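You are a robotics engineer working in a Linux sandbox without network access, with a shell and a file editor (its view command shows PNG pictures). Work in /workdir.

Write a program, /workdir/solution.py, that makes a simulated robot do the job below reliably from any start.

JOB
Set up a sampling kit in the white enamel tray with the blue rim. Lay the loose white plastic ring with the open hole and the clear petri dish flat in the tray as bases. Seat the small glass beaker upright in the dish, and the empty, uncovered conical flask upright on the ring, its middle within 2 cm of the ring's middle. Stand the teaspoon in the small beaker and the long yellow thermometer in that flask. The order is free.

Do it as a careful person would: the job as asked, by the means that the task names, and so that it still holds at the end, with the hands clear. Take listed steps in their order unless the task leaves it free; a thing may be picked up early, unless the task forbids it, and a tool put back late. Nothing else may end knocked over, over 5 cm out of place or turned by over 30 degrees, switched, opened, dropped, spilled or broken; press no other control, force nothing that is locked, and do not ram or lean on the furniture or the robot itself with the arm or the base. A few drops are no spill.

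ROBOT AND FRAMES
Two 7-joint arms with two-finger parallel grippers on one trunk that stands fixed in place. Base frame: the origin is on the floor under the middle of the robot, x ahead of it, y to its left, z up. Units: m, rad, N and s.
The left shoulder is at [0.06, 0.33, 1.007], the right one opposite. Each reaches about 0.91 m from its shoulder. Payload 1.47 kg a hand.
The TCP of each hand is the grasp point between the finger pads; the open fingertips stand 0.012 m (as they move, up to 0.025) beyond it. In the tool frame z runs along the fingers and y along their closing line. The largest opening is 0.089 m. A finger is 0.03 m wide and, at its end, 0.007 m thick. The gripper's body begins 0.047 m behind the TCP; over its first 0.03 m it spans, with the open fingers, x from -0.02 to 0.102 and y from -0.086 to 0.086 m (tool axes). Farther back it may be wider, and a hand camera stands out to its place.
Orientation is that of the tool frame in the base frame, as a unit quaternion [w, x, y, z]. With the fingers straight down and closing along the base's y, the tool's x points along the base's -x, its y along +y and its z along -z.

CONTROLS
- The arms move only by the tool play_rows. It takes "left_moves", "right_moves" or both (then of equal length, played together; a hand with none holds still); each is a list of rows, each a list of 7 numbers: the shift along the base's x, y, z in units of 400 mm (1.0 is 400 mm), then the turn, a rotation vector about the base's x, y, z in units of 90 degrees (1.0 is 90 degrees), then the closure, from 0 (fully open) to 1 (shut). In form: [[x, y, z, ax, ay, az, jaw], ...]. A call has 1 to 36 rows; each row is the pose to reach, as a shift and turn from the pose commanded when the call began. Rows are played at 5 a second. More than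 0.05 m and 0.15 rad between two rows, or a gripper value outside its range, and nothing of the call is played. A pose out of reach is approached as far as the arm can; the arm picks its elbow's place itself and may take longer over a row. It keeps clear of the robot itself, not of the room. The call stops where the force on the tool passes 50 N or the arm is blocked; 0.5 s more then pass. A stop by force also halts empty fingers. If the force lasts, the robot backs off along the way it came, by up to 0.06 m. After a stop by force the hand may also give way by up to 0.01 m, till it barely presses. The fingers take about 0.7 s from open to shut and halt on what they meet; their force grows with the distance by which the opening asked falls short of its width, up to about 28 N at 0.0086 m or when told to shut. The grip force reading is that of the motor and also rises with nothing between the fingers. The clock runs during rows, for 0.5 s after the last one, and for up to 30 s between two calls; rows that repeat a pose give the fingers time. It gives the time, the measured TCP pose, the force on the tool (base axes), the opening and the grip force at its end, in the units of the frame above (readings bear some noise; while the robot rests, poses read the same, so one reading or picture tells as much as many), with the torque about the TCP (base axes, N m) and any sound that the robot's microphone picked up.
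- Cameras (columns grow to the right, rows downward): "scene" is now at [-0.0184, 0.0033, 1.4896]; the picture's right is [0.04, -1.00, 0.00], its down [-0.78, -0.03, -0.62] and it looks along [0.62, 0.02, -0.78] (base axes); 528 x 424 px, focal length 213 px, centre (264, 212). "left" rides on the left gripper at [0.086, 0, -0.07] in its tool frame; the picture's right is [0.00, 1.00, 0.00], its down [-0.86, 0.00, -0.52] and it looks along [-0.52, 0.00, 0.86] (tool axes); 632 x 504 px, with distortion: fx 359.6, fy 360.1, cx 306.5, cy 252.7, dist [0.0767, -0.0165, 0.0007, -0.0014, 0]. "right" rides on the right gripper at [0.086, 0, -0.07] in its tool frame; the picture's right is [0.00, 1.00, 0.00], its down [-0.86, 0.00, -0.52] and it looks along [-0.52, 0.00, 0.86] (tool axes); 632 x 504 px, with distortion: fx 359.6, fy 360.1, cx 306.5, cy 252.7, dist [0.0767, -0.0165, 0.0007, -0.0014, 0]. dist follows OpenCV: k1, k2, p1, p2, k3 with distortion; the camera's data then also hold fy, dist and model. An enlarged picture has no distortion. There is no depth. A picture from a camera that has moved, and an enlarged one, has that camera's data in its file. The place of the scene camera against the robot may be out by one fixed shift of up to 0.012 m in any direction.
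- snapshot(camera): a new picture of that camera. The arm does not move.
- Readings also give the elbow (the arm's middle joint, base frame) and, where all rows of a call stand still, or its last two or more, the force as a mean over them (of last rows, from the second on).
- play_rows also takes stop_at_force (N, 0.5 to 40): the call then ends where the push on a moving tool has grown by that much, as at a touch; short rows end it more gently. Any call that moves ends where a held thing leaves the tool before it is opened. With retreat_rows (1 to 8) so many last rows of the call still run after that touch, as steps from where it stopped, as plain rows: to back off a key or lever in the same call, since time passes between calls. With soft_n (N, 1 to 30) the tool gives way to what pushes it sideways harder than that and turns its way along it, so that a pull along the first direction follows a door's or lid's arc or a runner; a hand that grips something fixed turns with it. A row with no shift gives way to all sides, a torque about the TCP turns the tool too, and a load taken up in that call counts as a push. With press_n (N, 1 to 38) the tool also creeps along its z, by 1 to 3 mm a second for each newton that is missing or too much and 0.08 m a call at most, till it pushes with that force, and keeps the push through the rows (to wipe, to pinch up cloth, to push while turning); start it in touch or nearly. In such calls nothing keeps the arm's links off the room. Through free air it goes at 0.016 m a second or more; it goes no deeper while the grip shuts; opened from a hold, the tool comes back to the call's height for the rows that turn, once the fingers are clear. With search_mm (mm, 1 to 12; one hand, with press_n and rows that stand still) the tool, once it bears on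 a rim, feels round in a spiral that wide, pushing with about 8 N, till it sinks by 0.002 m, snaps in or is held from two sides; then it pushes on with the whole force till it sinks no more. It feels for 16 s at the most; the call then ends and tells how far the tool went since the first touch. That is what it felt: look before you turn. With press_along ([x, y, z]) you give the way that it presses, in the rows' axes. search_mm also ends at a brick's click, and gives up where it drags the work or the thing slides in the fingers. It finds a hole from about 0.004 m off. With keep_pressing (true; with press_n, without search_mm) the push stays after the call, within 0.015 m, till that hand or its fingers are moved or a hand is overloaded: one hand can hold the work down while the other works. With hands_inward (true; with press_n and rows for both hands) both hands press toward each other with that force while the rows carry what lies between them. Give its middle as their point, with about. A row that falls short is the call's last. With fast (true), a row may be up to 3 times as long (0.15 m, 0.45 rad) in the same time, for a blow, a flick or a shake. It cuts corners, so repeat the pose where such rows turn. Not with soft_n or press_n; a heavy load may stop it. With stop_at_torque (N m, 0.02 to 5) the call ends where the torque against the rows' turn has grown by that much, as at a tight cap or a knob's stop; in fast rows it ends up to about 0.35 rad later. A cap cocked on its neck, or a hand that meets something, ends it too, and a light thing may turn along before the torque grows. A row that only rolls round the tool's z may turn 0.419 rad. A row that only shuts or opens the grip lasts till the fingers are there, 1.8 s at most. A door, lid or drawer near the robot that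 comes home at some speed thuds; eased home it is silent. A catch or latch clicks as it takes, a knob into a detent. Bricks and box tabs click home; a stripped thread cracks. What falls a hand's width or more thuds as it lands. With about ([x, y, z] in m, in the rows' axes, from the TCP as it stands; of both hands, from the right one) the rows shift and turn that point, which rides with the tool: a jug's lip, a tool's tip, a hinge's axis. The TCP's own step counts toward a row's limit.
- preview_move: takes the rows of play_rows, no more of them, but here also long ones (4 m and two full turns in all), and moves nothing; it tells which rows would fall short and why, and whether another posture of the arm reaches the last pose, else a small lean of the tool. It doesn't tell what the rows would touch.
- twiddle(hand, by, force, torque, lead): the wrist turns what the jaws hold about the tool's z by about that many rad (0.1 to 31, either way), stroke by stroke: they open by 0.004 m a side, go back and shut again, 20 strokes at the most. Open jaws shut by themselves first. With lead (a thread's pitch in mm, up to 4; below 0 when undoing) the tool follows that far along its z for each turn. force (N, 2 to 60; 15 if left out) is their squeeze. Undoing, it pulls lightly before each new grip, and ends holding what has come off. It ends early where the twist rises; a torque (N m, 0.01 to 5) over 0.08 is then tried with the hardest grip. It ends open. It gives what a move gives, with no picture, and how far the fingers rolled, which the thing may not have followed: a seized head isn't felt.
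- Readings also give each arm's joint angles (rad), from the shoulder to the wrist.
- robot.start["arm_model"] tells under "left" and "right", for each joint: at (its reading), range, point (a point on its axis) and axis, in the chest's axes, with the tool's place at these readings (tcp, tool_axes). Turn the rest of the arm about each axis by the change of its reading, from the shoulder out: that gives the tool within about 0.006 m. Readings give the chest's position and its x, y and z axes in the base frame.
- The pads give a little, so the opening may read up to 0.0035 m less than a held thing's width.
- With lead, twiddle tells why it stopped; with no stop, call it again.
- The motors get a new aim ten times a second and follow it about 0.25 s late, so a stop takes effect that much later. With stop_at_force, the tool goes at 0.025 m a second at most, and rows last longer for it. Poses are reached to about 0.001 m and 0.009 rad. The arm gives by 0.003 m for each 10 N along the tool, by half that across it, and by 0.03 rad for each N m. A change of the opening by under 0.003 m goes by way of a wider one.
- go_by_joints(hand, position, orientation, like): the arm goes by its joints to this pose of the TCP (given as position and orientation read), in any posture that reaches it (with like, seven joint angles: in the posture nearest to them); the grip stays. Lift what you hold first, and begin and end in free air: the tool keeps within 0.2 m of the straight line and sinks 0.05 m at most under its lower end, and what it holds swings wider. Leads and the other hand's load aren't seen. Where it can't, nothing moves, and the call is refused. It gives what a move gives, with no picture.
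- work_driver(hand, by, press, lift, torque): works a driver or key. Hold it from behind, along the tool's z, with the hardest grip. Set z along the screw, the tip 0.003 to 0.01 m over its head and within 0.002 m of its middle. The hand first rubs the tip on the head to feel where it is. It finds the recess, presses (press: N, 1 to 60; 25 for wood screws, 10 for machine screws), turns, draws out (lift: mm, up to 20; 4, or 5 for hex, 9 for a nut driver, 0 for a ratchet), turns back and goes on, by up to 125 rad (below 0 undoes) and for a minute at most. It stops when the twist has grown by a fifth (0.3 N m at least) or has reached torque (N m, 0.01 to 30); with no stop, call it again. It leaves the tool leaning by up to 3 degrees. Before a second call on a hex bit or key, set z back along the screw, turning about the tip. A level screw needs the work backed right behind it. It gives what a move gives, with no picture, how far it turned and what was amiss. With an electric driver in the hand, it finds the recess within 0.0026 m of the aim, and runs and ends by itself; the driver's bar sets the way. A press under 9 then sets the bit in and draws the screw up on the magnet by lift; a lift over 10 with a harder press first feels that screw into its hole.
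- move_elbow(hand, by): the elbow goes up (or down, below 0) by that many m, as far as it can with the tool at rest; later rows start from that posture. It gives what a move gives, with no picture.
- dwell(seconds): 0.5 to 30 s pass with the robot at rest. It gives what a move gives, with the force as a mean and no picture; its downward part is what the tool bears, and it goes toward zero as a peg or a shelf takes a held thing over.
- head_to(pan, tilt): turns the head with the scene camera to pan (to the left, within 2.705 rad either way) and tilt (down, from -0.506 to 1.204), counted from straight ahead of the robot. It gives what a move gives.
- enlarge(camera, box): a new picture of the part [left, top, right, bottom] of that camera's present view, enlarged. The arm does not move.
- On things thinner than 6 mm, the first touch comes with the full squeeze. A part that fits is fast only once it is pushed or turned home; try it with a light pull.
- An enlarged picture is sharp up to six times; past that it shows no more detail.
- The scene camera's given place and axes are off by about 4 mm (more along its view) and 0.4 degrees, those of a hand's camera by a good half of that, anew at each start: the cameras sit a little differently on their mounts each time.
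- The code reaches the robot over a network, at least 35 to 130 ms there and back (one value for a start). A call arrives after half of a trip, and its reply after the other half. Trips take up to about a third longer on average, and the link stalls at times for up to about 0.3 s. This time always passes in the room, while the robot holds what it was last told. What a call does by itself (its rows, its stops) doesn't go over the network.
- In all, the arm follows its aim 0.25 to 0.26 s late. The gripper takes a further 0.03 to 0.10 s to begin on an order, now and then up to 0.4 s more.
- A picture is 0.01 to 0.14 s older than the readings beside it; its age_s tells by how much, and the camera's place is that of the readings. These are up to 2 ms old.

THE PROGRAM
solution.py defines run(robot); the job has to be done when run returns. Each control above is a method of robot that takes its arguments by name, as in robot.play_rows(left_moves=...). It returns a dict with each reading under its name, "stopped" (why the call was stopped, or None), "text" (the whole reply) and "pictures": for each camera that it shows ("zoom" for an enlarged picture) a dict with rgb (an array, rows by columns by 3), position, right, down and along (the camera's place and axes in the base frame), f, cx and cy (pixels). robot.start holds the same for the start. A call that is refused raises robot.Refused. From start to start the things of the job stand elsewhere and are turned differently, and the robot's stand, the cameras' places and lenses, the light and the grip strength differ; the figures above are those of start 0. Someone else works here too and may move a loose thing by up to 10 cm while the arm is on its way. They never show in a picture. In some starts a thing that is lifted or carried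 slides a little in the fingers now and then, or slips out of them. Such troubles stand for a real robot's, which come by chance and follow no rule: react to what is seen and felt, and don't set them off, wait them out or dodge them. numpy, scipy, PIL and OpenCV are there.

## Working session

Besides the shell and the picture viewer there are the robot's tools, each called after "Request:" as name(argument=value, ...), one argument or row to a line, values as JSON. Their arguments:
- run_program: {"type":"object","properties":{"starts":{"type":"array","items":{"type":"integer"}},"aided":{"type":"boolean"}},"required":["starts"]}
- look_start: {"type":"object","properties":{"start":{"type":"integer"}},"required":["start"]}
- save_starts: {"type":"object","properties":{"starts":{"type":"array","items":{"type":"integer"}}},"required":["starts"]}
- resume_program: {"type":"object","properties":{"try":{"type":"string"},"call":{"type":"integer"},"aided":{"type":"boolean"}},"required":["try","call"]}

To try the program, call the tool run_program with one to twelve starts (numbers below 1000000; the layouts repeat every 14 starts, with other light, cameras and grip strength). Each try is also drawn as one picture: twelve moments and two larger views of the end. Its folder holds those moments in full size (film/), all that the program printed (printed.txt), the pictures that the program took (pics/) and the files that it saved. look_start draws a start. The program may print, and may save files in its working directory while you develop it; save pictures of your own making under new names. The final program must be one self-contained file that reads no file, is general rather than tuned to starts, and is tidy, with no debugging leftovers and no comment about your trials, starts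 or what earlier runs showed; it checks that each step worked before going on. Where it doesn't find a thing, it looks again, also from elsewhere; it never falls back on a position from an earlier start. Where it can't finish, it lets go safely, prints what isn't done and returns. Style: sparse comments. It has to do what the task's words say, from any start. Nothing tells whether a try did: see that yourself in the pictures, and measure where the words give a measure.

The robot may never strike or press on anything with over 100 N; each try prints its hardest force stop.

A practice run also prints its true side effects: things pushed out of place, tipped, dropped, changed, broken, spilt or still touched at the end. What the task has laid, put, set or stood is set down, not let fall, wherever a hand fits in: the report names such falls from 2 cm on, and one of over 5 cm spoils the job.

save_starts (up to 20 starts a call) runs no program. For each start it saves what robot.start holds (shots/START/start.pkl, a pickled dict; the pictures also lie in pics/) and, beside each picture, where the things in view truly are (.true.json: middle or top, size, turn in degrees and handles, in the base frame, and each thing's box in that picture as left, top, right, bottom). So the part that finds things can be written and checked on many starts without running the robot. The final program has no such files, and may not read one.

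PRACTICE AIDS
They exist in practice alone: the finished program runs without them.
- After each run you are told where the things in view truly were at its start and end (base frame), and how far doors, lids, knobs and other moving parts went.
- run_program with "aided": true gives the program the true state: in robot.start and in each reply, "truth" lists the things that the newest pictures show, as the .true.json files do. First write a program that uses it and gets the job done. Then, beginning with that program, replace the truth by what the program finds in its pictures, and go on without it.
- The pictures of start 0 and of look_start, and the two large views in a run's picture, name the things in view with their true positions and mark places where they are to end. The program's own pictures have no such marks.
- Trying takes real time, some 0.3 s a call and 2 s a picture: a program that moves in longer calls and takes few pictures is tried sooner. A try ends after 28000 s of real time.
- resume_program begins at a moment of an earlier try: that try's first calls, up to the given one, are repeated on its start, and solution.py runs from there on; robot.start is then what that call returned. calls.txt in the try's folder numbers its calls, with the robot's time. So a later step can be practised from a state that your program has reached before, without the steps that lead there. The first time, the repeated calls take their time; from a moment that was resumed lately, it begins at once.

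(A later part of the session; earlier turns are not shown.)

Request:
run_program(
  starts=[4,5,7,8,9,10,11,12,13],
  aided=true,
)

```text
start 4: the program ran to its end; ended at 481 s after 212 calls; force stops 0; side effects: none; picture: runs/013_start4/film.png
truly, at the start (base frame, m): bath ring middle [0.408, -0.11, 0.856], turned 180.0 degrees; enamel tray top [0.469, 0.165, 0.853], turned 180.0 degrees; petri dish middle [0.554, -0.115, 0.857], turned -164.0 degrees; small beaker middle [0.385, -0.255, 0.898], turned -136.0 degrees; conical flask middle [0.598, -0.256, 0.922], turned -70.0 degrees; teaspoon middle [0.416, 0.045, 0.861], turned 180.0 degrees; lab thermometer middle [0.558, 0.17, 0.859], turned -90.0 degrees; enamel tray middle [0.469, 0.165, 0.868], turned 180.0 degrees; large beaker middle [0.718, 0.013, 0.95], turned -168.0 degrees
truly, at the end (base frame, m): bath ring middle [0.44, 0.087, 0.86], turned -164.0 degrees; enamel tray top [0.469, 0.165, 0.853], turned 180.0 degrees; petri dish middle [0.435, 0.276, 0.861], turned -165.0 degrees; small beaker middle [0.438, 0.277, 0.906], turned -121.0 degrees; conical flask middle [0.448, 0.089, 0.939], turned -38.0 degrees; teaspoon middle [0.445, 0.268, 0.924], turned 94.0 degrees; lab thermometer middle [0.451, 0.078, 1.02], turned -86.0 degrees; paper cover middle [0.404, -0.604, 1.013], turned -177.0 degrees; paper cover middle [0.524, -0.525, 1.009], turned -157.0 degrees; paper cover middle [0.521, -0.655, 1.009], turned -156.0 degrees; large wort flask middle [0.404, -0.604, 0.938], turned -177.0 degrees; large water flask middle [0.524, -0.525, 0.938], turned -157.0 degrees; paper cover middle [0.627, -0.525, 0.98], turned -177.0 degrees; paper cover middle [0.522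, -0.77, 1.01], turned -177.0 degrees; large water flask middle [0.521, -0.655, 0.938], turned -156.0 degrees; small water flask middle [0.627, -0.525, 0.921], turned -177.0 degrees
truly, parts that move: eyewash dust cap turns from 0 (shut) to 110 (open) degrees: -0 at the start, -0 to -0 on the way, -0 at the end; eyewash lever turns from 0 (shut) to 16 (open) degrees: 0 at the start, 0 to 0 on the way, 0 at the end; soap pump slides from 0 (shut) to 13 (open) mm: -0 at the start, -0 to -0 on the way, -0 at the end; tools drawer slides from 0 (shut) to 360 (open) mm: 0 at the start, 0 to 0 on the way, 0 at the end; first bench drawer slides from 0 (shut) to 360 (open) mm: 68 at the start, 68 to 68 on the way, 68 at the end; right tap knob turns from 0 (shut) to 120 (open) degrees: 0 at the start, 0 to 0 on the way, 0 at the end
Looking again: a thing slipped out of the left hand
calls 212 cpu 179

start 5: the program ran to its end; ended at 454 s after 200 calls; force stops 0; side effects: none; picture: runs/013_start5/film.png
truly, at the start (base frame, m): bath ring middle [0.451, -0.06, 0.856], turned 180.0 degrees; enamel tray top [0.512, 0.215, 0.853], turned 180.0 degrees; petri dish middle [0.611, -0.06, 0.857], turned 180.0 degrees; small beaker middle [0.509, -0.218, 0.898], turned -56.0 degrees; conical flask middle [0.695, -0.178, 0.922], turned -102.0 degrees; teaspoon middle [0.459, 0.095, 0.861], turned 180.0 degrees; lab thermometer middle [0.601, 0.22, 0.859], turned -90.0 degrees; enamel tray middle [0.512, 0.215, 0.868], turned 180.0 degrees
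truly, at the end (base frame, m): bath ring middle [0.484, 0.134, 0.86], turned -120.0 degrees; enamel tray top [0.512, 0.215, 0.853], turned 180.0 degrees; petri dish middle [0.478, 0.324, 0.861], turned -137.0 degrees; small beaker middle [0.476, 0.324, 0.906], turned -25.0 degrees; conical flask middle [0.488, 0.134, 0.939], turned -11.0 degrees; teaspoon middle [0.483, 0.311, 0.925], turned 83.0 degrees; lab thermometer middle [0.488, 0.123, 1.02], turned -83.0 degrees; paper cover middle [0.454, -0.554, 1.013], turned -177.0 degrees; paper cover middle [0.574, -0.475, 1.009], turned -157.0 degrees; paper cover middle [0.571, -0.605, 1.009], turned -156.0 degrees; large wort flask middle [0.454, -0.554, 0.938], turned -177.0 degrees; paper cover middle [0.572, -0.72, 1.01], turned -177.0 degrees; large water flask middle [0.574, -0.475, 0.938], turned -157.0 degrees; large water flask middle [0.571, -0.605, 0.938], turned -156.0 degrees; paper cover middle [0.677, -0.475, 0.98], turned -177.0 degrees; large wort flask middle [0.572, -0.72, 0.938], turned -177.0 degrees
truly, parts that move: eyewash dust cap turns from 0 (shut) to 110 (open) degrees: -0 at the start, -0 to -0 on the way, -0 at the end; eyewash lever turns from 0 (shut) to 16 (open) degrees: 0 at the start, 0 to 0 on the way, 0 at the end; tools drawer slides from 0 (shut) to 360 (open) mm: 0 at the start, 0 to 0 on the way, 0 at the end; first bench drawer slides from 0 (shut) to 360 (open) mm: 68 at the start, 68 to 68 on the way, 68 at the end
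Looking again: a thing slipped out of the left hand
calls 200 cpu 175

start 7: the program ran to its end; ended at 402 s after 178 calls; force stops 0; side effects: none; picture: runs/013_start7/film.png
truly, at the start (base frame, m): bath ring middle [0.44, -0.061, 0.856], turned 180.0 degrees; enamel tray top [0.501, 0.214, 0.853], turned 180.0 degrees; petri dish middle [0.6, -0.061, 0.857], turned 180.0 degrees; small beaker middle [0.525, -0.214, 0.898], turned 178.0 degrees; conical flask middle [0.643, -0.235, 0.922], turned 83.0 degrees; teaspoon middle [0.448, 0.094, 0.861], turned 180.0 degrees; lab thermometer middle [0.59, 0.219, 0.859], turned -90.0 degrees; enamel tray middle [0.501, 0.214, 0.868], turned 180.0 degrees; eyewash lever middle [0.738, -0.124, 1.002], turned to 0.0 degrees (shut 0.0, open 16.0); eyewash dust cap middle [0.757, -0.155, 1.102], turned to -0.0 degrees (shut 0.0, open 110.0); large beaker middle [0.75, 0.062, 0.95], turned -168.0 degrees
truly, at the end (base frame, m): bath ring middle [0.472, 0.133, 0.86], turned -166.0 degrees; enamel tray top [0.501, 0.214, 0.853], turned 180.0 degrees; petri dish middle [0.465, 0.323, 0.861], turned 179.0 degrees; small beaker middle [0.466, 0.323, 0.906], turned 178.0 degrees; conical flask middle [0.474, 0.135, 0.939], turned -172.0 degrees; teaspoon middle [0.468, 0.313, 0.922], turned 109.0 degrees; lab thermometer middle [0.477, 0.124, 1.02], turned -64.0 degrees; paper cover middle [0.404, -0.604, 1.013], turned -177.0 degrees; paper cover middle [0.524, -0.525, 1.009], turned -157.0 degrees; paper cover middle [0.521, -0.655, 1.009], turned -156.0 degrees; large wort flask middle [0.404, -0.604, 0.938], turned -177.0 degrees; large water flask middle [0.524, -0.525, 0.938],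 turned -157.0 degrees; paper cover middle [0.627, -0.525, 0.98], turned -177.0 degrees; paper cover middle [0.522, -0.77, 1.01], turned -177.0 degrees; large water flask middle [0.521, -0.655, 0.938], turned -156.0 degrees; small water flask middle [0.627, -0.525, 0.921], turned -177.0 degrees
truly, parts that move: eyewash lever turns from 0 (shut) to 16 (open) degrees: 0 at the start, 0 to 0 on the way, 0 at the end; eyewash dust cap turns from 0 (shut) to 110 (open) degrees: -0 at the start, -0 to -0 on the way, -0 at the end; soap pump slides from 0 (shut) to 13 (open) mm: -0 at the start, -0 to -0 on the way, -0 at the end; tools drawer slides from 0 (shut) to 360 (open) mm: 0 at the start, 0 to 0 on the way, 0 at the end; right tap knob turns from 0 (shut) to 120 (open) degrees: 0 at the start, 0 to 0 on the way, 0 at the end
calls 178 cpu 148

start 8: the program ran to its end; ended at 423 s after 195 calls; force stops 0; side effects: none; picture: runs/013_start8/film.png
truly, at the start (base frame, m): bath ring middle [0.411, -0.01, 0.856], turned 180.0 degrees; enamel tray top [0.472, 0.265, 0.853], turned 180.0 degrees; petri dish middle [0.54, 0.002, 0.857], turned -1.0 degrees; small beaker middle [0.54, -0.16, 0.898], turned -132.0 degrees; conical flask middle [0.691, -0.126, 0.922], turned -26.0 degrees; teaspoon middle [0.419, 0.145, 0.861], turned 180.0 degrees; lab thermometer middle [0.561, 0.27, 0.859], turned -90.0 degrees
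truly, at the end (base frame, m): bath ring middle [0.443, 0.185, 0.86], turned -165.0 degrees; enamel tray top [0.472, 0.265, 0.853], turned 180.0 degrees; petri dish middle [0.439, 0.377, 0.861], turned -1.0 degrees; small beaker middle [0.441, 0.377, 0.906], turned -116.0 degrees; conical flask middle [0.448, 0.189, 0.939], turned 62.0 degrees; lab thermometer middle [0.449, 0.178, 1.019], turned -84.0 degrees; paper cover middle [0.404, -0.504, 1.013], turned -177.0 degrees; paper cover middle [0.521, -0.555, 1.009], turned -156.0 degrees; paper cover middle [0.524, -0.425, 1.009], turned -157.0 degrees; paper cover middle [0.522, -0.67, 1.01], turned -177.0 degrees; large wort flask middle [0.404, -0.504, 0.938], turned -177.0 degrees; large water flask middle [0.521, -0.555, 0.938], turned -156.0 degrees; large water flask middle [0.524, -0.425, 0.938], turned -157.0 degrees; paper cover middle [0.627, -0.425, 0.98], turned -177.0 degrees; large wort flask middle [0.522, -0.67, 0.938], turned -177.0 degrees; small water flask middle [0.627, -0.425, 0.921], turned -177.0 degrees
truly, parts that move: eyewash dust cap turns from 0 (shut) to 110 (open) degrees: -0 at the start, -0 to -0 on the way, -0 at the end; eyewash lever turns from 0 (shut) to 16 (open) degrees: 0 at the start, 0 to 0 on the way, 0 at the end; tools drawer slides from 0 (shut) to 360 (open) mm: 0 at the start, 0 to 0 on the way, 0 at the end; first bench drawer slides from 0 (shut) to 360 (open) mm: 68 at the start, 68 to 68 on the way, 68 at the end
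calls 195 cpu 162

start 9: the program ran to its end; ended at 417 s after 182 calls; force stops 0; side effects: none; picture: runs/013_start9/film.png
truly, at the start (base frame, m): bath ring middle [0.468, 0.003, 0.856], turned -1.0 degrees; enamel tray top [0.551, 0.292, 0.853], turned 180.0 degrees; petri dish middle [0.631, 0.021, 0.857], turned 104.0 degrees; small beaker middle [0.446, -0.217, 0.898], turned 65.0 degrees; conical flask middle [0.607, -0.13, 0.922], turned -5.0 degrees; teaspoon middle [0.498, 0.172, 0.861], turned 180.0 degrees; lab thermometer middle [0.64, 0.297, 0.859], turned -90.0 degrees
truly, at the end (base frame, m): bath ring middle [0.519, 0.212, 0.86], turned -1.0 degrees; enamel tray top [0.551, 0.292, 0.853], turned 180.0 degrees; petri dish middle [0.515, 0.403, 0.861], turned 117.0 degrees; small beaker middle [0.516, 0.404, 0.906], turned 63.0 degrees; conical flask middle [0.52, 0.213, 0.939], turned 85.0 degrees; teaspoon middle [0.524, 0.392, 0.925], turned 103.0 degrees; lab thermometer middle [0.523, 0.203, 1.02], turned -72.0 degrees; paper cover middle [0.454, -0.554, 1.013], turned -177.0 degrees; paper cover middle [0.574, -0.475, 1.009], turned -157.0 degrees; paper cover middle [0.571, -0.605, 1.009], turned -156.0 degrees; large wort flask middle [0.454, -0.554, 0.938], turned -177.0 degrees; paper cover middle [0.572, -0.72, 1.01], turned -177.0 degrees; large water flask middle [0.574, -0.475, 0.938], turned -157.0 degrees; large water flask middle [0.571, -0.605, 0.938], turned -156.0 degrees; paper cover middle [0.677, -0.475, 0.98], turned -177.0 degrees; large wort flask middle [0.572, -0.72, 0.938], turned -177.0 degrees
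truly, parts that move: eyewash dust cap turns from 0 (shut) to 110 (open) degrees: -0 at the start, -0 to -0 on the way, -0 at the end; eyewash lever turns from 0 (shut) to 16 (open) degrees: 0 at the start, 0 to 0 on the way, 0 at the end; tools drawer slides from 0 (shut) to 360 (open) mm: 0 at the start, 0 to 0 on the way, 0 at the end; first bench drawer slides from 0 (shut) to 360 (open) mm: 68 at the start, 68 to 68 on the way, 68 at the end; right tap knob turns from 0 (shut) to 120 (open) degrees: 0 at the start, 0 to 0 on the way, 0 at the end
calls 182 cpu 150

start 10: the program ran to its end; ended at 914 s after 323 calls; force stops 0; side effects: none; picture: runs/013_start10/film.png
truly, at the start (base frame, m): bath ring middle [0.426, -0.01, 0.856], turned 180.0 degrees; enamel tray top [0.487, 0.265, 0.853], turned 180.0 degrees; petri dish middle [0.577, -0.035, 0.857], turned 84.0 degrees; small beaker middle [0.455, -0.164, 0.898], turned 100.0 degrees; conical flask middle [0.66, -0.165, 0.922], turned 162.0 degrees; teaspoon middle [0.434, 0.145, 0.861], turned 180.0 degrees; lab thermometer middle [0.576, 0.27, 0.859], turned -90.0 degrees; paper cover middle [0.574, -0.425, 1.009], turned -157.0 degrees; paper cover middle [0.454, -0.504, 1.013], turned -177.0 degrees; enamel tray middle [0.487, 0.265, 0.868], turned 180.0 degrees; large water flask middle [0.574, -0.425, 0.938], turned -157.0 degrees
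truly, at the end (base frame, m): bath ring middle [0.457, 0.186, 0.86], turned 180.0 degrees; enamel tray top [0.487, 0.265, 0.853], turned 180.0 degrees; petri dish middle [0.452, 0.374, 0.861], turned 68.0 degrees; small beaker middle [0.454, 0.377, 0.906], turned 115.0 degrees; conical flask middle [0.661, -0.166, 0.922], turned 162.0 degrees; teaspoon middle [0.465, 0.36, 0.928], turned 132.0 degrees; lab thermometer middle [0.576, 0.27, 0.859], turned -90.0 degrees; paper cover middle [0.454, -0.504, 1.013], turned -177.0 degrees; paper cover middle [0.571, -0.555, 1.009], turned -156.0 degrees; paper cover middle [0.574, -0.425, 1.009], turned -157.0 degrees; large wort flask middle [0.454, -0.504, 0.938], turned -177.0 degrees; paper cover middle [0.572, -0.67, 1.01], turned -177.0 degrees; large water flask middle [0.571, -0.555, 0.938], turned -156.0 degrees; large water flask middle [0.574, -0.425, 0.938], turned -157.0 degrees; paper cover middle [0.677, -0.425, 0.98], turned -177.0 degrees; large wort flask middle [0.572, -0.67, 0.938], turned -177.0 degrees
truly, parts that move: eyewash dust cap turns from 0 (shut) to 110 (open) degrees: -0 at the start, -0 to -0 on the way, -0 at the end; eyewash lever turns from 0 (shut) to 16 (open) degrees: 0 at the start, 0 to 0 on the way, 0 at the end; tools drawer slides from 0 (shut) to 360 (open) mm: 0 at the start, 0 to 0 on the way, 0 at the end; first bench drawer slides from 0 (shut) to 360 (open) mm: 68 at the start, 68 to 68 on the way, 68 at the end; soap pump slides from 0 (shut) to 13 (open) mm: -0 at the start, -0 to -0 on the way, -0 at the end
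Looking again: there is no way on with the flask
Looking again: there is no way on with the flask
Looking again: there is no way on with the flask
Looking again: there is no way on with the flask
Looking again: there is no way on with the flask
Looking again: there is no way on with the flask
Looking again: no arm can bring the flask to its place
Looking again: there is no way on with the flask
Not done: flask, thermometer
calls 323 cpu 364

start 11: the program ran to its end; ended at 398 s after 178 calls; force stops 0; side effects: none; picture: runs/013_start11/film.png
truly, at the start (base frame, m): bath ring middle [0.404, -0.06, 0.856], turned 180.0 degrees; enamel tray top [0.465, 0.215, 0.853], turned 180.0 degrees; petri dish middle [0.564, -0.06, 0.857], turned 180.0 degrees; small beaker middle [0.458, -0.206, 0.898], turned 131.0 degrees; conical flask middle [0.634, -0.186, 0.922], turned 169.0 degrees; teaspoon middle [0.412, 0.095, 0.861], turned 180.0 degrees; lab thermometer middle [0.554, 0.22, 0.859], turned -90.0 degrees; paper cover middle [0.524, -0.475, 1.009], turned -157.0 degrees; paper cover middle [0.404, -0.554, 1.013], turned -177.0 degrees; eyewash dust cap middle [0.757, -0.105, 1.102], turned to -0.0 degrees (shut 0.0, open 110.0)
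truly, at the end (base frame, m): bath ring middle [0.435, 0.134, 0.86], turned -165.0 degrees; enamel tray top [0.465, 0.215, 0.853], turned 180.0 degrees; petri dish middle [0.43, 0.326, 0.861], turned -136.0 degrees; small beaker middle [0.43, 0.326, 0.906], turned 146.0 degrees; conical flask middle [0.439, 0.136, 0.939], turned -86.0 degrees; lab thermometer middle [0.44, 0.125, 1.02], turned -73.0 degrees; paper cover middle [0.404, -0.554, 1.013], turned -177.0 degrees; paper cover middle [0.524, -0.475, 1.009], turned -157.0 degrees; paper cover middle [0.521, -0.605, 1.009], turned -156.0 degrees; large wort flask middle [0.404, -0.554, 0.938], turned -177.0 degrees; paper cover middle [0.522, -0.72, 1.01], turned -177.0 degrees; large water flask middle [0.524, -0.475, 0.938], turned -157.0 degrees; paper cover middle [0.627, -0.475, 0.98], turned -177.0 degrees; large water flask middle [0.521, -0.605, 0.938], turned -156.0 degrees; large wort flask middle [0.522, -0.72, 0.938], turned -177.0 degrees; small water flask middle [0.627, -0.475, 0.921], turned -177.0 degrees
truly, parts that move: eyewash dust cap turns from 0 (shut) to 110 (open) degrees: -0 at the start, -0 to -0 on the way, -0 at the end; eyewash lever turns from 0 (shut) to 16 (open) degrees: 0 at the start, 0 to 0 on the way, 0 at the end; tools drawer slides from 0 (shut) to 360 (open) mm: 0 at the start, 0 to 0 on the way, 0 at the end; first bench drawer slides from 0 (shut) to 360 (open) mm: 68 at the start, 68 to 68 on the way, 68 at the end; right tap knob turns from 0 (shut) to 120 (open) degrees: 0 at the start, 0 to 0 on the way, 0 at the end
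calls 178 cpu 153

start 12: the program ran to its end; ended at 589 s after 264 calls; force stops 0; side effects: none; picture: runs/013_start12/film.png
truly, at the start (base frame, m): bath ring middle [0.44, -0.011, 0.856], turned 180.0 degrees; enamel tray top [0.501, 0.264, 0.853], turned 180.0 degrees; petri dish middle [0.6, 0.011, 0.857], turned 177.0 degrees; small beaker middle [0.526, -0.249, 0.898], turned -137.0 degrees; conical flask middle [0.671, -0.13, 0.922], turned 154.0 degrees; teaspoon middle [0.448, 0.144, 0.861], turned 180.0 degrees; lab thermometer middle [0.59, 0.269, 0.859], turned -90.0 degrees; enamel tray middle [0.501, 0.264, 0.868], turned 180.0 degrees; eyewash dust cap middle [0.757, -0.155, 1.102], turned to -0.0 degrees (shut 0.0, open 110.0); eyewash lever middle [0.738, -0.124, 1.002], turned to 0.0 degrees (shut 0.0, open 16.0)
truly, at the end (base frame, m): bath ring middle [0.47, 0.185, 0.86], turned -180.0 degrees; enamel tray top [0.501, 0.264, 0.853], turned 180.0 degrees; petri dish middle [0.47, 0.376, 0.861], turned 114.0 degrees; small beaker middle [0.473, 0.378, 0.908], turned -110.0 degrees; conical flask middle [0.473, 0.188, 0.939], turned -161.0 degrees; teaspoon middle [0.476, 0.369, 0.924], turned 114.0 degrees; lab thermometer middle [0.476, 0.178, 1.02], turned -82.0 degrees; paper cover middle [0.404, -0.604, 1.013], turned -177.0 degrees; paper cover middle [0.524, -0.525, 1.009], turned -157.0 degrees; paper cover middle [0.521, -0.655, 1.009], turned -156.0 degrees; large wort flask middle [0.404, -0.604, 0.938], turned -177.0 degrees; large water flask middle [0.524, -0.525, 0.938], turned -157.0 degrees; paper cover middle [0.627, -0.525, 0.98], turned -177.0 degrees; paper cover middle [0.522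, -0.77, 1.01], turned -177.0 degrees; large water flask middle [0.521, -0.655, 0.938], turned -156.0 degrees; small water flask middle [0.627, -0.525, 0.921], turned -177.0 degrees
truly, parts that move: eyewash dust cap turns from 0 (shut) to 110 (open) degrees: -0 at the start, -0 to -0 on the way, -0 at the end; eyewash lever turns from 0 (shut) to 16 (open) degrees: 0 at the start, 0 to 0 on the way, 0 at the end; right tap knob turns from 0 (shut) to 120 (open) degrees: 0 at the start, 0 to 0 on the way, 0 at the end; gooseneck tap knob turns from 0 (shut) to 120 (open) degrees: 0 at the start, 0 to 0 on the way, 0 at the end; tools drawer slides from 0 (shut) to 360 (open) mm: 0 at the start, 0 to 0 on the way, 0 at the end; first bench drawer slides from 0 (shut) to 360 (open) mm: 68 at the start, 68 to 68 on the way, 68 at the end
Looking again: there is no way on with the beaker
calls 264 cpu 198

start 13: the program ran to its end; ended at 615 s after 275 calls; force stops 0; side effects: none; picture: runs/013_start13/film.png
truly, at the start (base frame, m): bath ring middle [0.49, -0.035, 0.856], turned 180.0 degrees; enamel tray top [0.551, 0.24, 0.853], turned 180.0 degrees; petri dish middle [0.537, -0.187, 0.857], turned 78.0 degrees; small beaker middle [0.419, -0.217, 0.898], turned -51.0 degrees; conical flask middle [0.723, -0.173, 0.922], turned -166.0 degrees; teaspoon middle [0.498, 0.12, 0.861], turned 180.0 degrees; lab thermometer middle [0.64, 0.245, 0.859], turned -90.0 degrees; enamel tray middle [0.551, 0.24, 0.868], turned 180.0 degrees; paper cover middle [0.574, -0.475, 1.009], turned -157.0 degrees; paper cover middle [0.454, -0.554, 1.013], turned -177.0 degrees
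truly, at the end (base frame, m): bath ring middle [0.52, 0.162, 0.86], turned -150.0 degrees; enamel tray top [0.551, 0.24, 0.853], turned 180.0 degrees; petri dish middle [0.515, 0.352, 0.861], turned 33.0 degrees; small beaker middle [0.516, 0.351, 0.906], turned -49.0 degrees; conical flask middle [0.519, 0.165, 0.939], turned -74.0 degrees; teaspoon middle [0.521, 0.342, 0.923], turned 136.0 degrees; lab thermometer middle [0.524, 0.155, 1.02], turned -63.0 degrees; paper cover middle [0.454, -0.554, 1.013], turned -177.0 degrees; paper cover middle [0.574, -0.475, 1.009], turned -157.0 degrees; paper cover middle [0.571, -0.605, 1.009], turned -156.0 degrees; large wort flask middle [0.454, -0.554, 0.938], turned -177.0 degrees; paper cover middle [0.572, -0.72, 1.01], turned -177.0 degrees; large water flask middle [0.574, -0.475, 0.938], turned -157.0 degrees; large water flask middle [0.571, -0.605, 0.938], turned -156.0 degrees; paper cover middle [0.677, -0.475, 0.98], turned -177.0 degrees; large wort flask middle [0.572, -0.72, 0.938], turned -177.0 degrees
truly, parts that move: eyewash dust cap turns from 0 (shut) to 110 (open) degrees: -0 at the start, -0 to -0 on the way, -0 at the end; eyewash lever turns from 0 (shut) to 16 (open) degrees: 0 at the start, 0 to 0 on the way, 0 at the end; tools drawer slides from 0 (shut) to 360 (open) mm: 0 at the start, 0 to 0 on the way, 0 at the end; first bench drawer slides from 0 (shut) to 360 (open) mm: 68 at the start, 68 to 68 on the way, 68 at the end
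Looking again: a thing slipped out of the left hand
Looking again: a thing slipped out of the left hand
calls 275 cpu 222
```

```bash
cd /workdir/dev; ls; wc -l p*.py; cat build.sh; cat lg.sh; ls /workdir; ls /workdir/runs 2>/dev/null | tail -5
```

```text
base.py
build.sh
build_true.sh
ed.py
final.py
geo.py
kin.py
lg.sh
lib.py
mont.py
o1.txt
o2.txt
p1_geom.py
p2_arm.py
p3_old.py
p3_see.py
p4_eyes.py
p4_true.py
p5_job.py
p5_old.py
p9_log.py
pk.py
t1.py
t10.py
t11.py
t12.py
t13.py
t14.py
t15.py
t16.py
t17.py
t18.py
t19.py
t2.py
t20.py
t21.py
t22.py
t23.py
t24.py
t25.py
t26.py
t27.py
t28.py
t29.py
t3.py
t4.py
t5.py
t6.py
t7.py
t8.py
t9.py
v1.py
vp.py
   249 p1_geom.py
   231 p2_arm.py
   349 p3_old.py
   386 p3_see.py
   179 p4_eyes.py
    40 p4_true.py
   389 p5_job.py
   297 p5_old.py
    72 p9_log.py
     9 pk.py
  2201 total
cd /workdir/dev; cat p1_geom.py p2_arm.py p3_see.py p4_eyes.py p5_job.py > final.py; cat final.py ${1:-p9_log.py} > ../solution.py; python -c "exec(open('/workdir/solution.py').read())"; rm -f log.txt
# lg.sh run range [width] [grep]
sed -n "$2" /workdir/runs/$1/log.txt | grep -E "${4:-.}" | sed 's/ F \[[^]]*\]//; s/snapshot //; s/  */ /g; s/, /,/g' | cut -c1-${3:-200}
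dev
pics
runs
shots
solution.py
start0
013_start4
013_start5
013_start7
013_start8
013_start9
```

```bash
cd /workdir/dev; cat p1_geom.py p2_arm.py
```

```text
"""Sets up the sampling kit in the enamel tray.

Things are found by fitting their known outlines to the pictures. Every arm path is first
played through on a model of the arm and checked against what has been found.
"""
from collections import namedtuple
from functools import lru_cache, partial
from itertools import product

import cv2
import numpy as np
from scipy.spatial.transform import Rotation

UP = np.array([0.0, 0.0, 1.0])
WIDE = 0.0888
FAR = 0.11
CAMERA_AT = np.array([0.086, 0.0, -0.07])
CAMERA_AXES = np.array([[0, 1, 0], [-0.8551, 0, -0.5185], [-0.5185, 0, 0.8551]]).T

TRAY_HALF = np.array([0.145, 0.1995])
TRAY_CORNER = 0.028
TRAY_HEIGHT = 0.04
TRAY_WALL = 0.03
TRAY_FLOOR = 0.004
SCREEN_HEIGHT = 0.1
WORK_AREA = np.array([[0.33, -0.36], [0.86, 0.62]])

# Bodies as stacks of cylinders along their axis: from, to, radius.
BODY = {
    "ring": [(0, 0.013, 0.069)],
    "dish": [(0, 0.014, 0.044)],
    "beaker": [(0, 0.096, 0.038)],
    "flask": [(0, 0.04, 0.042), (0.04, 0.07, 0.035), (0.07, 0.1, 0.026), (0.1, 0.145, 0.019)],
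    "spoon": [(0, 0.048, 0.015), (0.048, 0.14, 0.006)],
    "thermometer": [(0, 0.3, 0.006)],
    "large beaker": [(0, 0.2, 0.076)],
    "eyewash": [(0, 0.2, 0.02), (0.2, 0.29, 0.036)],
    "eyewash lever": [(0.11, 0.2, 0.014)],
}

ORDER = ("dish", "beaker", "spoon", "ring", "flask", "thermometer")
RODS = ("spoon", "thermometer")
BASE = {"beaker": "dish", "spoon": "beaker", "flask": "ring", "thermometer": "flask"}
# How high above its foot a base bears what stands in or on it, and how far from its axis.
BEARS = {"dish": (0.004, 0.01), "ring": (0.013, 0.035), "beaker": (0.003, 0.034), "flask": (0.003, 0.038)}
MOUTH = {"beaker": 0.037, "flask": 0.016}

Pose = namedtuple("Pose", "p R")
Thing = namedtuple("Thing", "foot axis face", defaults=(UP,))


class Trouble(Exception):
    """A step did not work out; the job is looked over and the step tried anew."""


class Slipped(Trouble):
    """A thing has left the fingers."""


def unit(v):
    return v / np.linalg.norm(v, axis=-1, keepdims=True)


def turn(vector):
    return cv2.Rodrigues(np.asarray(vector, float))[0]


def turn_between(start, end):
    return cv2.Rodrigues(end @ start.T)[0].ravel()


def swing(a, b):
    """The shortest turn that takes direction a to direction b."""
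    normal = np.cross(a, b)
    size = np.linalg.norm(normal)
    return turn(normal / size * np.arctan2(size, a @ b)) if size > 1e-9 else np.eye(3)


def heading(degrees):
    return np.array([np.cos(np.radians(degrees)), np.sin(np.radians(degrees)), 0.0])


def bearing(v):
    return np.degrees(np.arctan2(v[1], v[0]))


def apart(a, b):
    return float(np.linalg.norm((a - b)[:2]))


def lean(axis):
    return np.degrees(np.arccos(np.clip(axis[2], -1, 1)))


def attitude(yaw, tilt=0.0):
    """Tool axes with the camera's side facing yaw and the fingers swung out that way by tilt."""
    out, t = heading(yaw), np.radians(tilt)
    x, z = out * np.cos(t) + UP * np.sin(t), out * np.sin(t) - UP * np.cos(t)
    return np.column_stack([x, np.cross(z, x), z])


def shifted(pose, shift):
    return Pose(pose.p + shift, pose.R)


def backed(pose, distance):
    return shifted(pose, -distance * pose.R[:, 2])


def looking_at(point, yaw, tilt, distance):
    R = attitude(yaw, tilt)
    return Pose(point - R @ (CAMERA_AT + distance * CAMERA_AXES[:, 2]), R)


def middle_of(name, thing):
    return thing.foot + BODY[name][-1][1] / 2 * thing.axis


def in_tool(thing, pose):
    return Thing(pose.R.T @ (thing.foot - pose.p), pose.R.T @ thing.axis, pose.R.T @ thing.face)


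def in_room(thing, pose):
    return Thing(pose.p + pose.R @ thing.foot, pose.R @ thing.axis, pose.R @ thing.face)


def holding(held, R, goal):
    """The tool's pose, near the axes R, that brings a held thing to its goal."""
    R = swing(R @ held.axis, goal.axis) @ R
    return Pose(goal.foot - R @ held.foot, R)


def between(start, end, step, angle, eased=False):
    shift, spin = end.p - start.p, turn_between(start.R, end.R)
    count = max(np.linalg.norm(shift) / step, np.linalg.norm(spin) / angle, 1e-3)
    count = int(np.ceil(count * (1.35 if eased else 1)))
    parts = np.arange(1, count + 1) / count
    if eased:
        parts = parts - 0.35 * np.sin(2 * np.pi * parts) / (2 * np.pi)
    return [Pose(start.p + s * shift, turn(s * spin) @ start.R) for s in parts]


def across(axis):
    first = unit(np.cross(axis, np.eye(3)[np.argmin(np.abs(axis))]))
    return first, np.cross(axis, first)


def fingertip(opening):
    """How far the fingertips stand beyond the TCP; the linkage swings them out as they shut."""
    return np.sqrt(0.055 ** 2 - (opening / 2 - 0.009) ** 2) - 0.030


def box_points(low, high, step):
    lines = [np.linspace(a, b, int(np.ceil(abs(b - a) / step)) + 1) for a, b in zip(low, high)]
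    grid = np.array(list(product(*lines)))
    return grid[(np.isclose(grid, low) | np.isclose(grid, high)).any(axis=1)]


def hand_parts(opening, step):
    """Points on the fingers, knuckles, body and camera of a hand, part by part."""
    tip, half = fingertip(opening), opening / 2
    side = [box_points((-0.015, half, tip - 0.026), (0.016, half + 0.007, tip), step),
            box_points((-0.016, half, tip - 0.058), (0.016, half + 0.016, tip - 0.026), step),
            box_points((-0.02, 0.02, -0.1), (0.02, max(half + 0.042, 0.064), -0.047), 1.5 * step)]
    return side + [part * [1, -1, 1] for part in side] + [
        box_points((-0.038, -0.05, -0.15), (0.038, 0.05, -0.08), 1.8 * step),
        box_points((-0.06, -0.02, -0.145), (-0.038, 0.02, -0.095), 1.8 * step),
        box_points((0.068, -0.018, -0.092), (0.105, 0.018, -0.05), 1.5 * step)]


@lru_cache(64)
def hand_points(opening):
    return np.vstack(hand_parts(opening, 0.014))


def body_points(name, thing):
    first, second = across(thing.axis)
    angles = np.linspace(0, 2 * np.pi, 16, endpoint=False)[:, None]
    round_ = np.cos(angles) * first + np.sin(angles) * second
    return np.vstack([thing.foot + h * thing.axis + radius * round_[::1 if radius > 0.01 else 4]
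                      for low, high, radius in BODY[name]
                      for h in np.linspace(low, high, int((high - low) / 0.02) + 2)])


def corner_gap(a, b):
    return np.sqrt(np.maximum(a, 0) ** 2 + np.maximum(b, 0) ** 2) + np.minimum(np.maximum(a, b), 0)


class Room:
    """What has been found so far, and how far points are from it."""

    def __init__(self):
        self.bench = 0.85
        self.tray = None
        self.screen = None
        self.things = {}

    @property
    def floor(self):
        return self.bench + TRAY_FLOOR

    def from_rim(self, points):
        """Level distance from the tray's outer edge, below zero inside."""
        local = np.abs((points - self.tray.p) @ self.tray.R)[..., :2] - (TRAY_HALF - TRAY_CORNER)
        return corner_gap(local[..., 0], local[..., 1]) - TRAY_CORNER

    def from_screen(self, points):
        """Level distance from the low screen that ends the bench, below zero beyond it."""
        return (points - self.screen.p) @ self.screen.R[:, 1]

    def ground(self, points):
        return np.where(self.from_rim(points) < 0, self.floor, self.bench)

    def resting(self, name, places):
        """Places lifted to what would bear a thing there."""
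        heights, base = self.ground(places), self.things.get(BASE.get(name))
        if base is not None and name not in RODS:
            height, radius = BEARS[BASE[name]]
            on_base = np.linalg.norm((places - base.foot)[..., :2], axis=-1) < radius
            heights = np.where(on_base, base.foot[2] + height, heights)
        return places * [1, 1, 0] + heights[..., None] * UP

    def gap_to(self, name, points):
        thing = self.things[name]
        offset = points - thing.foot
        h = offset @ thing.axis
        r = np.sqrt(np.maximum(np.einsum("ij,ij->i", offset, offset) - h ** 2, 0))
        gaps = np.full(len(points), FAR)
        near = (r < 0.08 + FAR) & (h < BODY[name][-1][1] + FAR)
        r, h = r[near], h[near]
        gaps[near] = np.min([corner_gap(r - radius, np.maximum(low - h, h - high))
                             for low, high, radius in BODY[name]], axis=0)
        return gaps

    def gap(self, points, skip=()):
        if self.tray is None:
            return corner_gap(0.27 - points[..., 0], points[..., 2] - self.bench - 0.26)
        height = points[..., 2] - self.bench
        rim, side = self.from_rim(points), self.from_screen(points)
        wall = TRAY_WALL * (1 - 0.4 * np.clip(height / TRAY_HEIGHT, 0, 1))
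        clutter = np.where(points[..., 0] > self.tray.p[0] + 0.1, 0.4, 0.21)
        gaps = [corner_gap(np.maximum(rim, -wall - rim), height - TRAY_HEIGHT),
                corner_gap(np.maximum(side, -0.012 - side), height - SCREEN_HEIGHT),
                corner_gap(np.maximum(side + 0.06, 0.3 - points[..., 0]), height - clutter),
                corner_gap(WORK_AREA[1][0] - points[..., 0], height - 0.45)]
        gaps += [self.gap_to(name, points) for name in self.things if name not in skip]
        if "bench" not in skip:
            gaps.append(corner_gap(0.27 - points[..., 0], height))
        return np.min(gaps, axis=0)


Leg = namedtuple("Leg", "to opening skip load margin", defaults=(WIDE, (), None, 0.012))


class Link:
    """The line to the robot, with its latest readings."""

    def __init__(self, robot):
        self.robot, self.reading = robot, dict(robot.start)

    def call(self, name, **arguments):
        reply = getattr(self.robot, name)(**arguments)
        self.reading.update(reply)
        return reply


class Arm:
    """One arm: its model for planning, and its commands."""

    def __init__(self, link, side, room):
        self.link, self.side, self.room = link, side, room
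        start = link.reading
        model, chest = start["arm_model"][side], np.array(start["chest position"])
        self.zero, self.limits = np.array(model["at"]), np.array(model["range"])
        self.pivots, self.axes = np.array(model["point"]) + chest, unit(np.array(model["axis"]))
        self.tool = Pose(np.array(model["tcp"]) + chest, np.array(model["tool_axes"]).T)
        self.shoulder = self.pivots[0]
        self.outward = np.sign(self.shoulder[1])
        self.home = Pose(self.shoulder + [0.31, self.outward * 0.17, 0.21],
                         attitude(self.outward * 5, 25))
        self.posture = self.solve(np.array([-0.4, -0.8, 0, 2.2, 0, 1.2, 0]), self.home, 60)[0]
        self.aim, self.jaw, self.other = self.pose, 0.0, None

    def read(self, name):
        return self.link.reading[f"{self.side}_{name}"]

    @property
    def pose(self):
        w, x, y, z = self.read("orientation")
        return Pose(np.array(self.read("position")), Rotation.from_quat([x, y, z, w]).as_matrix())

    @property
    def joints(self):
        return np.array(self.read("joint angles"))

    def forward(self, joints):
        R, shift = np.eye(3), np.zeros(3)
        pivots, axes = np.zeros((7, 3)), np.zeros((7, 3))
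        for i, angle in enumerate(joints - self.zero):
            pivots[i], axes[i] = R @ self.pivots[i] + shift, R @ self.axes[i]
            R = R @ turn(self.axes[i] * angle)
            shift = pivots[i] - R @ self.pivots[i]
        return Pose(R @ self.tool.p + shift, R @ self.tool.R), pivots, axes

    def solve(self, joints, goal, rounds=5):
        for _ in range(rounds):
            pose, pivots, axes = self.forward(joints)
            error = np.r_[goal.p - pose.p, 0.3 * turn_between(pose.R, goal.R)]
            if np.linalg.norm(error) < 1e-3:
                return joints, pivots
            jacobian = np.vstack([np.cross(axes, pose.p - pivots).T, 0.3 * axes.T])
            step = jacobian.T @ np.linalg.solve(jacobian @ jacobian.T + 1e-4 * np.eye(6), error)
            joints = joints + np.clip(step, -0.4, 0.4)
        return joints, None

    @staticmethod
    def link_balls(pivots):
        elbow, wrist, flange = pivots[3], pivots[4], pivots[6]
        centres = [elbow + s * (wrist - elbow) for s in (0, 0.25, 0.5, 0.75, 1)]
        return (np.array(centres + [(wrist + flange) / 2, flange]),
                np.array([0.08, 0.085, 0.075, 0.06, 0.055, 0.06, 0.045]))

    def balls(self):
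        pose, pivots, _ = self.forward(self.joints)
        centres, radii = self.link_balls(pivots)
        hand = pose.p + np.array([[0, 0, -0.06], CAMERA_AT]) @ pose.R.T
        return np.vstack([centres, hand]), np.r_[radii, 0.095, 0.035]

    def outline(self):
        """Convex clouds of points that together cover the arm."""
        pose, (centres, radii) = self.pose, self.link_balls(self.forward(self.joints)[1])
        ball = unit(box_points(-np.ones(3), np.ones(3), 1))
        return ([pose.p + part @ pose.R.T for part in hand_parts(self.read("opening"), 1)]
                + [centre + radius * ball for centre, radius in zip(centres, radii)])

    def within_reach(self, pose):
        behind = pose.p - 0.247 * pose.R[:, 2] - self.shoulder
        along = behind @ pose.R[:, 2]
        aside = np.sqrt(max(behind @ behind - along ** 2, 0))
        return np.hypot(along, aside - 0.076) < 0.642

    def strain(self, pose):
        """How far a pose takes the arm from an easy posture."""
        facing = unit((pose.R[:, 0] + pose.R[:, 2]) * [1, 1, 0])
        twist = np.arccos(np.clip(facing @ unit((pose.p - self.shoulder) * [1, 1, 0]), -1, 1))
        if twist > 2.5:
            return np.inf
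        joints = self.solve(self.posture, pose, 10)[0]
        beyond = np.array([0.55 - joints[5], joints[3] - 2.4, 0.9 - joints[3], abs(joints[4]) - 1.2])
        return twist ** 2 / 3 + np.maximum(beyond, 0) @ [1.5, 3, 1.5, 0.5]

    def hand_gap(self, poses, leg):
        points = hand_points(round(leg.opening, 3))
        if leg.load is not None:
            points = np.vstack([points, leg.load])
        cloud = np.vstack([pose.p + points @ pose.R.T for pose in poses])
        return self.room.gap(cloud, leg.skip).min()

    def rehearse(self, legs, state=None):
        """Plays legs through on the model: the pose and joints at their end, or None."""
        pose, joints = state or (self.pose, self.joints)
        path = []
        for leg in legs:
            poses = between(pose, leg.to, 0.02, 0.09)
            if not self.within_reach(leg.to) or self.hand_gap(poses, leg) < leg.margin:
                return None
            pose, path = leg.to, path + poses
        others, sizes = self.other.balls()
        for pose in path:
            after, pivots = self.solve(joints, pose)
            room_left = np.minimum(after - self.limits[:, 0], self.limits[:, 1] - after)
            if (pivots is None or np.abs(after - joints).max() > 0.4 or room_left.min() < 0.12
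                    or after[3] > 2.85 or pivots[3, 2] < self.shoulder[2] + 0.06):
                return None
            joints = after
            centres, radii = self.link_balls(pivots)
            if (self.room.gap(centres) - radii).min() < 0.012:
                return None
            centres, radii = np.vstack([centres, pose.p]), np.r_[radii, 0.1]
            spacing = np.linalg.norm(centres[:, None] - others, axis=-1)
            if (spacing - sizes - radii[:, None]).min() < 0.0:
                return None
        return pose, joints

    def routes(self, start, goal):
        """Ways through free air from start to goal, the plainest first."""
        halfway = turn(turn_between(start.R, goal.R) / 2) @ start.R
        yield [goal]
        for rise in (0.0, 0.05, 0.1, 0.17):
            first = [shifted(start, rise * UP)] if rise else []
            height = max(start.p[2] + rise, goal.p[2])
            last = [shifted(goal, (height - goal.p[2]) * UP), goal]
            if rise:
                yield first + [goal]
                yield first + last
            for part, back in product((0.5, 0.2, 0.8), (0.06, 0.13)):
                by = start.p + rise * UP + part * (last[0].p - start.p - rise * UP) - [back, 0, 0]
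                yield first + [Pose(by, halfway)] + last
        yield [backed(start, 0.08), backed(goal, 0.08), goal]
        yield [backed(start, 0.08), self.home, backed(goal, 0.08), goal]

    def route(self, goal, state=None, then=(), **leg):
        """The first clear way to a goal from which further legs can be played, and their end."""
        state = state or (self.pose, self.joints)
        joints = state[1]
        for pose in between(state[0], goal, 0.08, 0.3):
            joints = self.solve(joints, pose, 3)[0]
        if self.rehearse([Leg(goal, **leg), *then], (goal, joints)):
            for poses in self.routes(state[0], goal):
                end = self.rehearse([Leg(pose, **leg) for pose in poses] + list(then), state)
                if end:
                    return poses, end
        return None, None

    def play(self, poses, **options):
        """Plays poses as rows and tells why the call was stopped, if it was."""
        for first in range(0, len(poses), 36):
            part = poses[first:first + 36]
            rows = [[*((pose.p - self.aim.p) / 0.4).tolist(),
                     *(turn_between(self.aim.R, pose.R) / (np.pi / 2)).tolist(), self.jaw]
                    for pose in part]
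            reply = self.link.call("play_rows", **{f"{self.side}_moves": rows}, **options)
            self.aim = self.pose if reply["stopped"] else part[-1]
            if "left the tool" in (reply["stopped"] or ""):
                raise Slipped(f"a thing slipped out of the {self.side} hand")
            if reply["stopped"]:
                return reply["stopped"]
        return None

    def move(self, poses, step=0.045, angle=0.14):
        rows, last = [], self.aim
        for pose in poses:
            rows += between(last, pose, step, angle, eased=True)
            last = pose
        stopped = self.play(rows)
        if stopped:
            raise Trouble(stopped)
        if np.linalg.norm(self.pose.p - last.p) > 0.012:
            self.aim = self.pose
            raise Trouble(f"the {self.side} arm fell short")

    def feel(self, shift, step=0.004, force=3.0):
        """Moves on until something is touched, and tells whether it was."""
        start, way = self.aim, unit(shift)
        stopped = self.play(between(start, shifted(start, shift), step, 1), stop_at_force=force)
        if stopped:
            self.aim = shifted(start, (self.pose.p - start.p) @ way * way)
        return bool(stopped)

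    def grip(self, opening):
        self.jaw = float(np.clip(1 - opening / WIDE, 0, 1))
        self.play([self.aim] * 3)
        return self.read("opening")

    def swings_clear(self, joints):
        """Whether the arm can go by its joints from these to its resting posture."""
        for part in np.linspace(0.05, 1, 25):
            pose, pivots, _ = self.forward(joints + part * (self.posture - joints))
            centres, radii = self.link_balls(pivots)
            if min(self.hand_gap([pose], Leg(pose)), (self.room.gap(centres) - radii).min()) < 0.02:
                return False
        return True

    def park(self):
        if np.linalg.norm(self.pose.p - self.home.p) > 0.01:
            leg = {"margin": 0.002, "opening": WIDE * (1 - self.jaw)}
            poses, _ = self.route(self.home, **leg)
            for back, rise in product((0, 0.05), (0, 0.06, 0.12, 0.2)):
                if poses is None:
                    pose = shifted(backed(self.pose, back), rise * UP)
                    end = self.rehearse([Leg(pose, **leg)])
                    poses = [pose] if end and self.swings_clear(end[1]) else None
            if poses is None:
                raise Trouble(f"no clear way back for the {self.side} arm")
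            self.move(poses)
        if np.abs(self.joints - self.posture).max() > 0.3 or apart(self.pose.p, self.home.p) > 0.01:
            x, y, z, w = Rotation.from_matrix(self.home.R).as_quat().tolist()
            self.link.call("go_by_joints", hand=self.side, position=self.home.p.tolist(),
                           orientation=[w, x, y, z], like=self.posture.tolist())
            self.aim = self.pose
```

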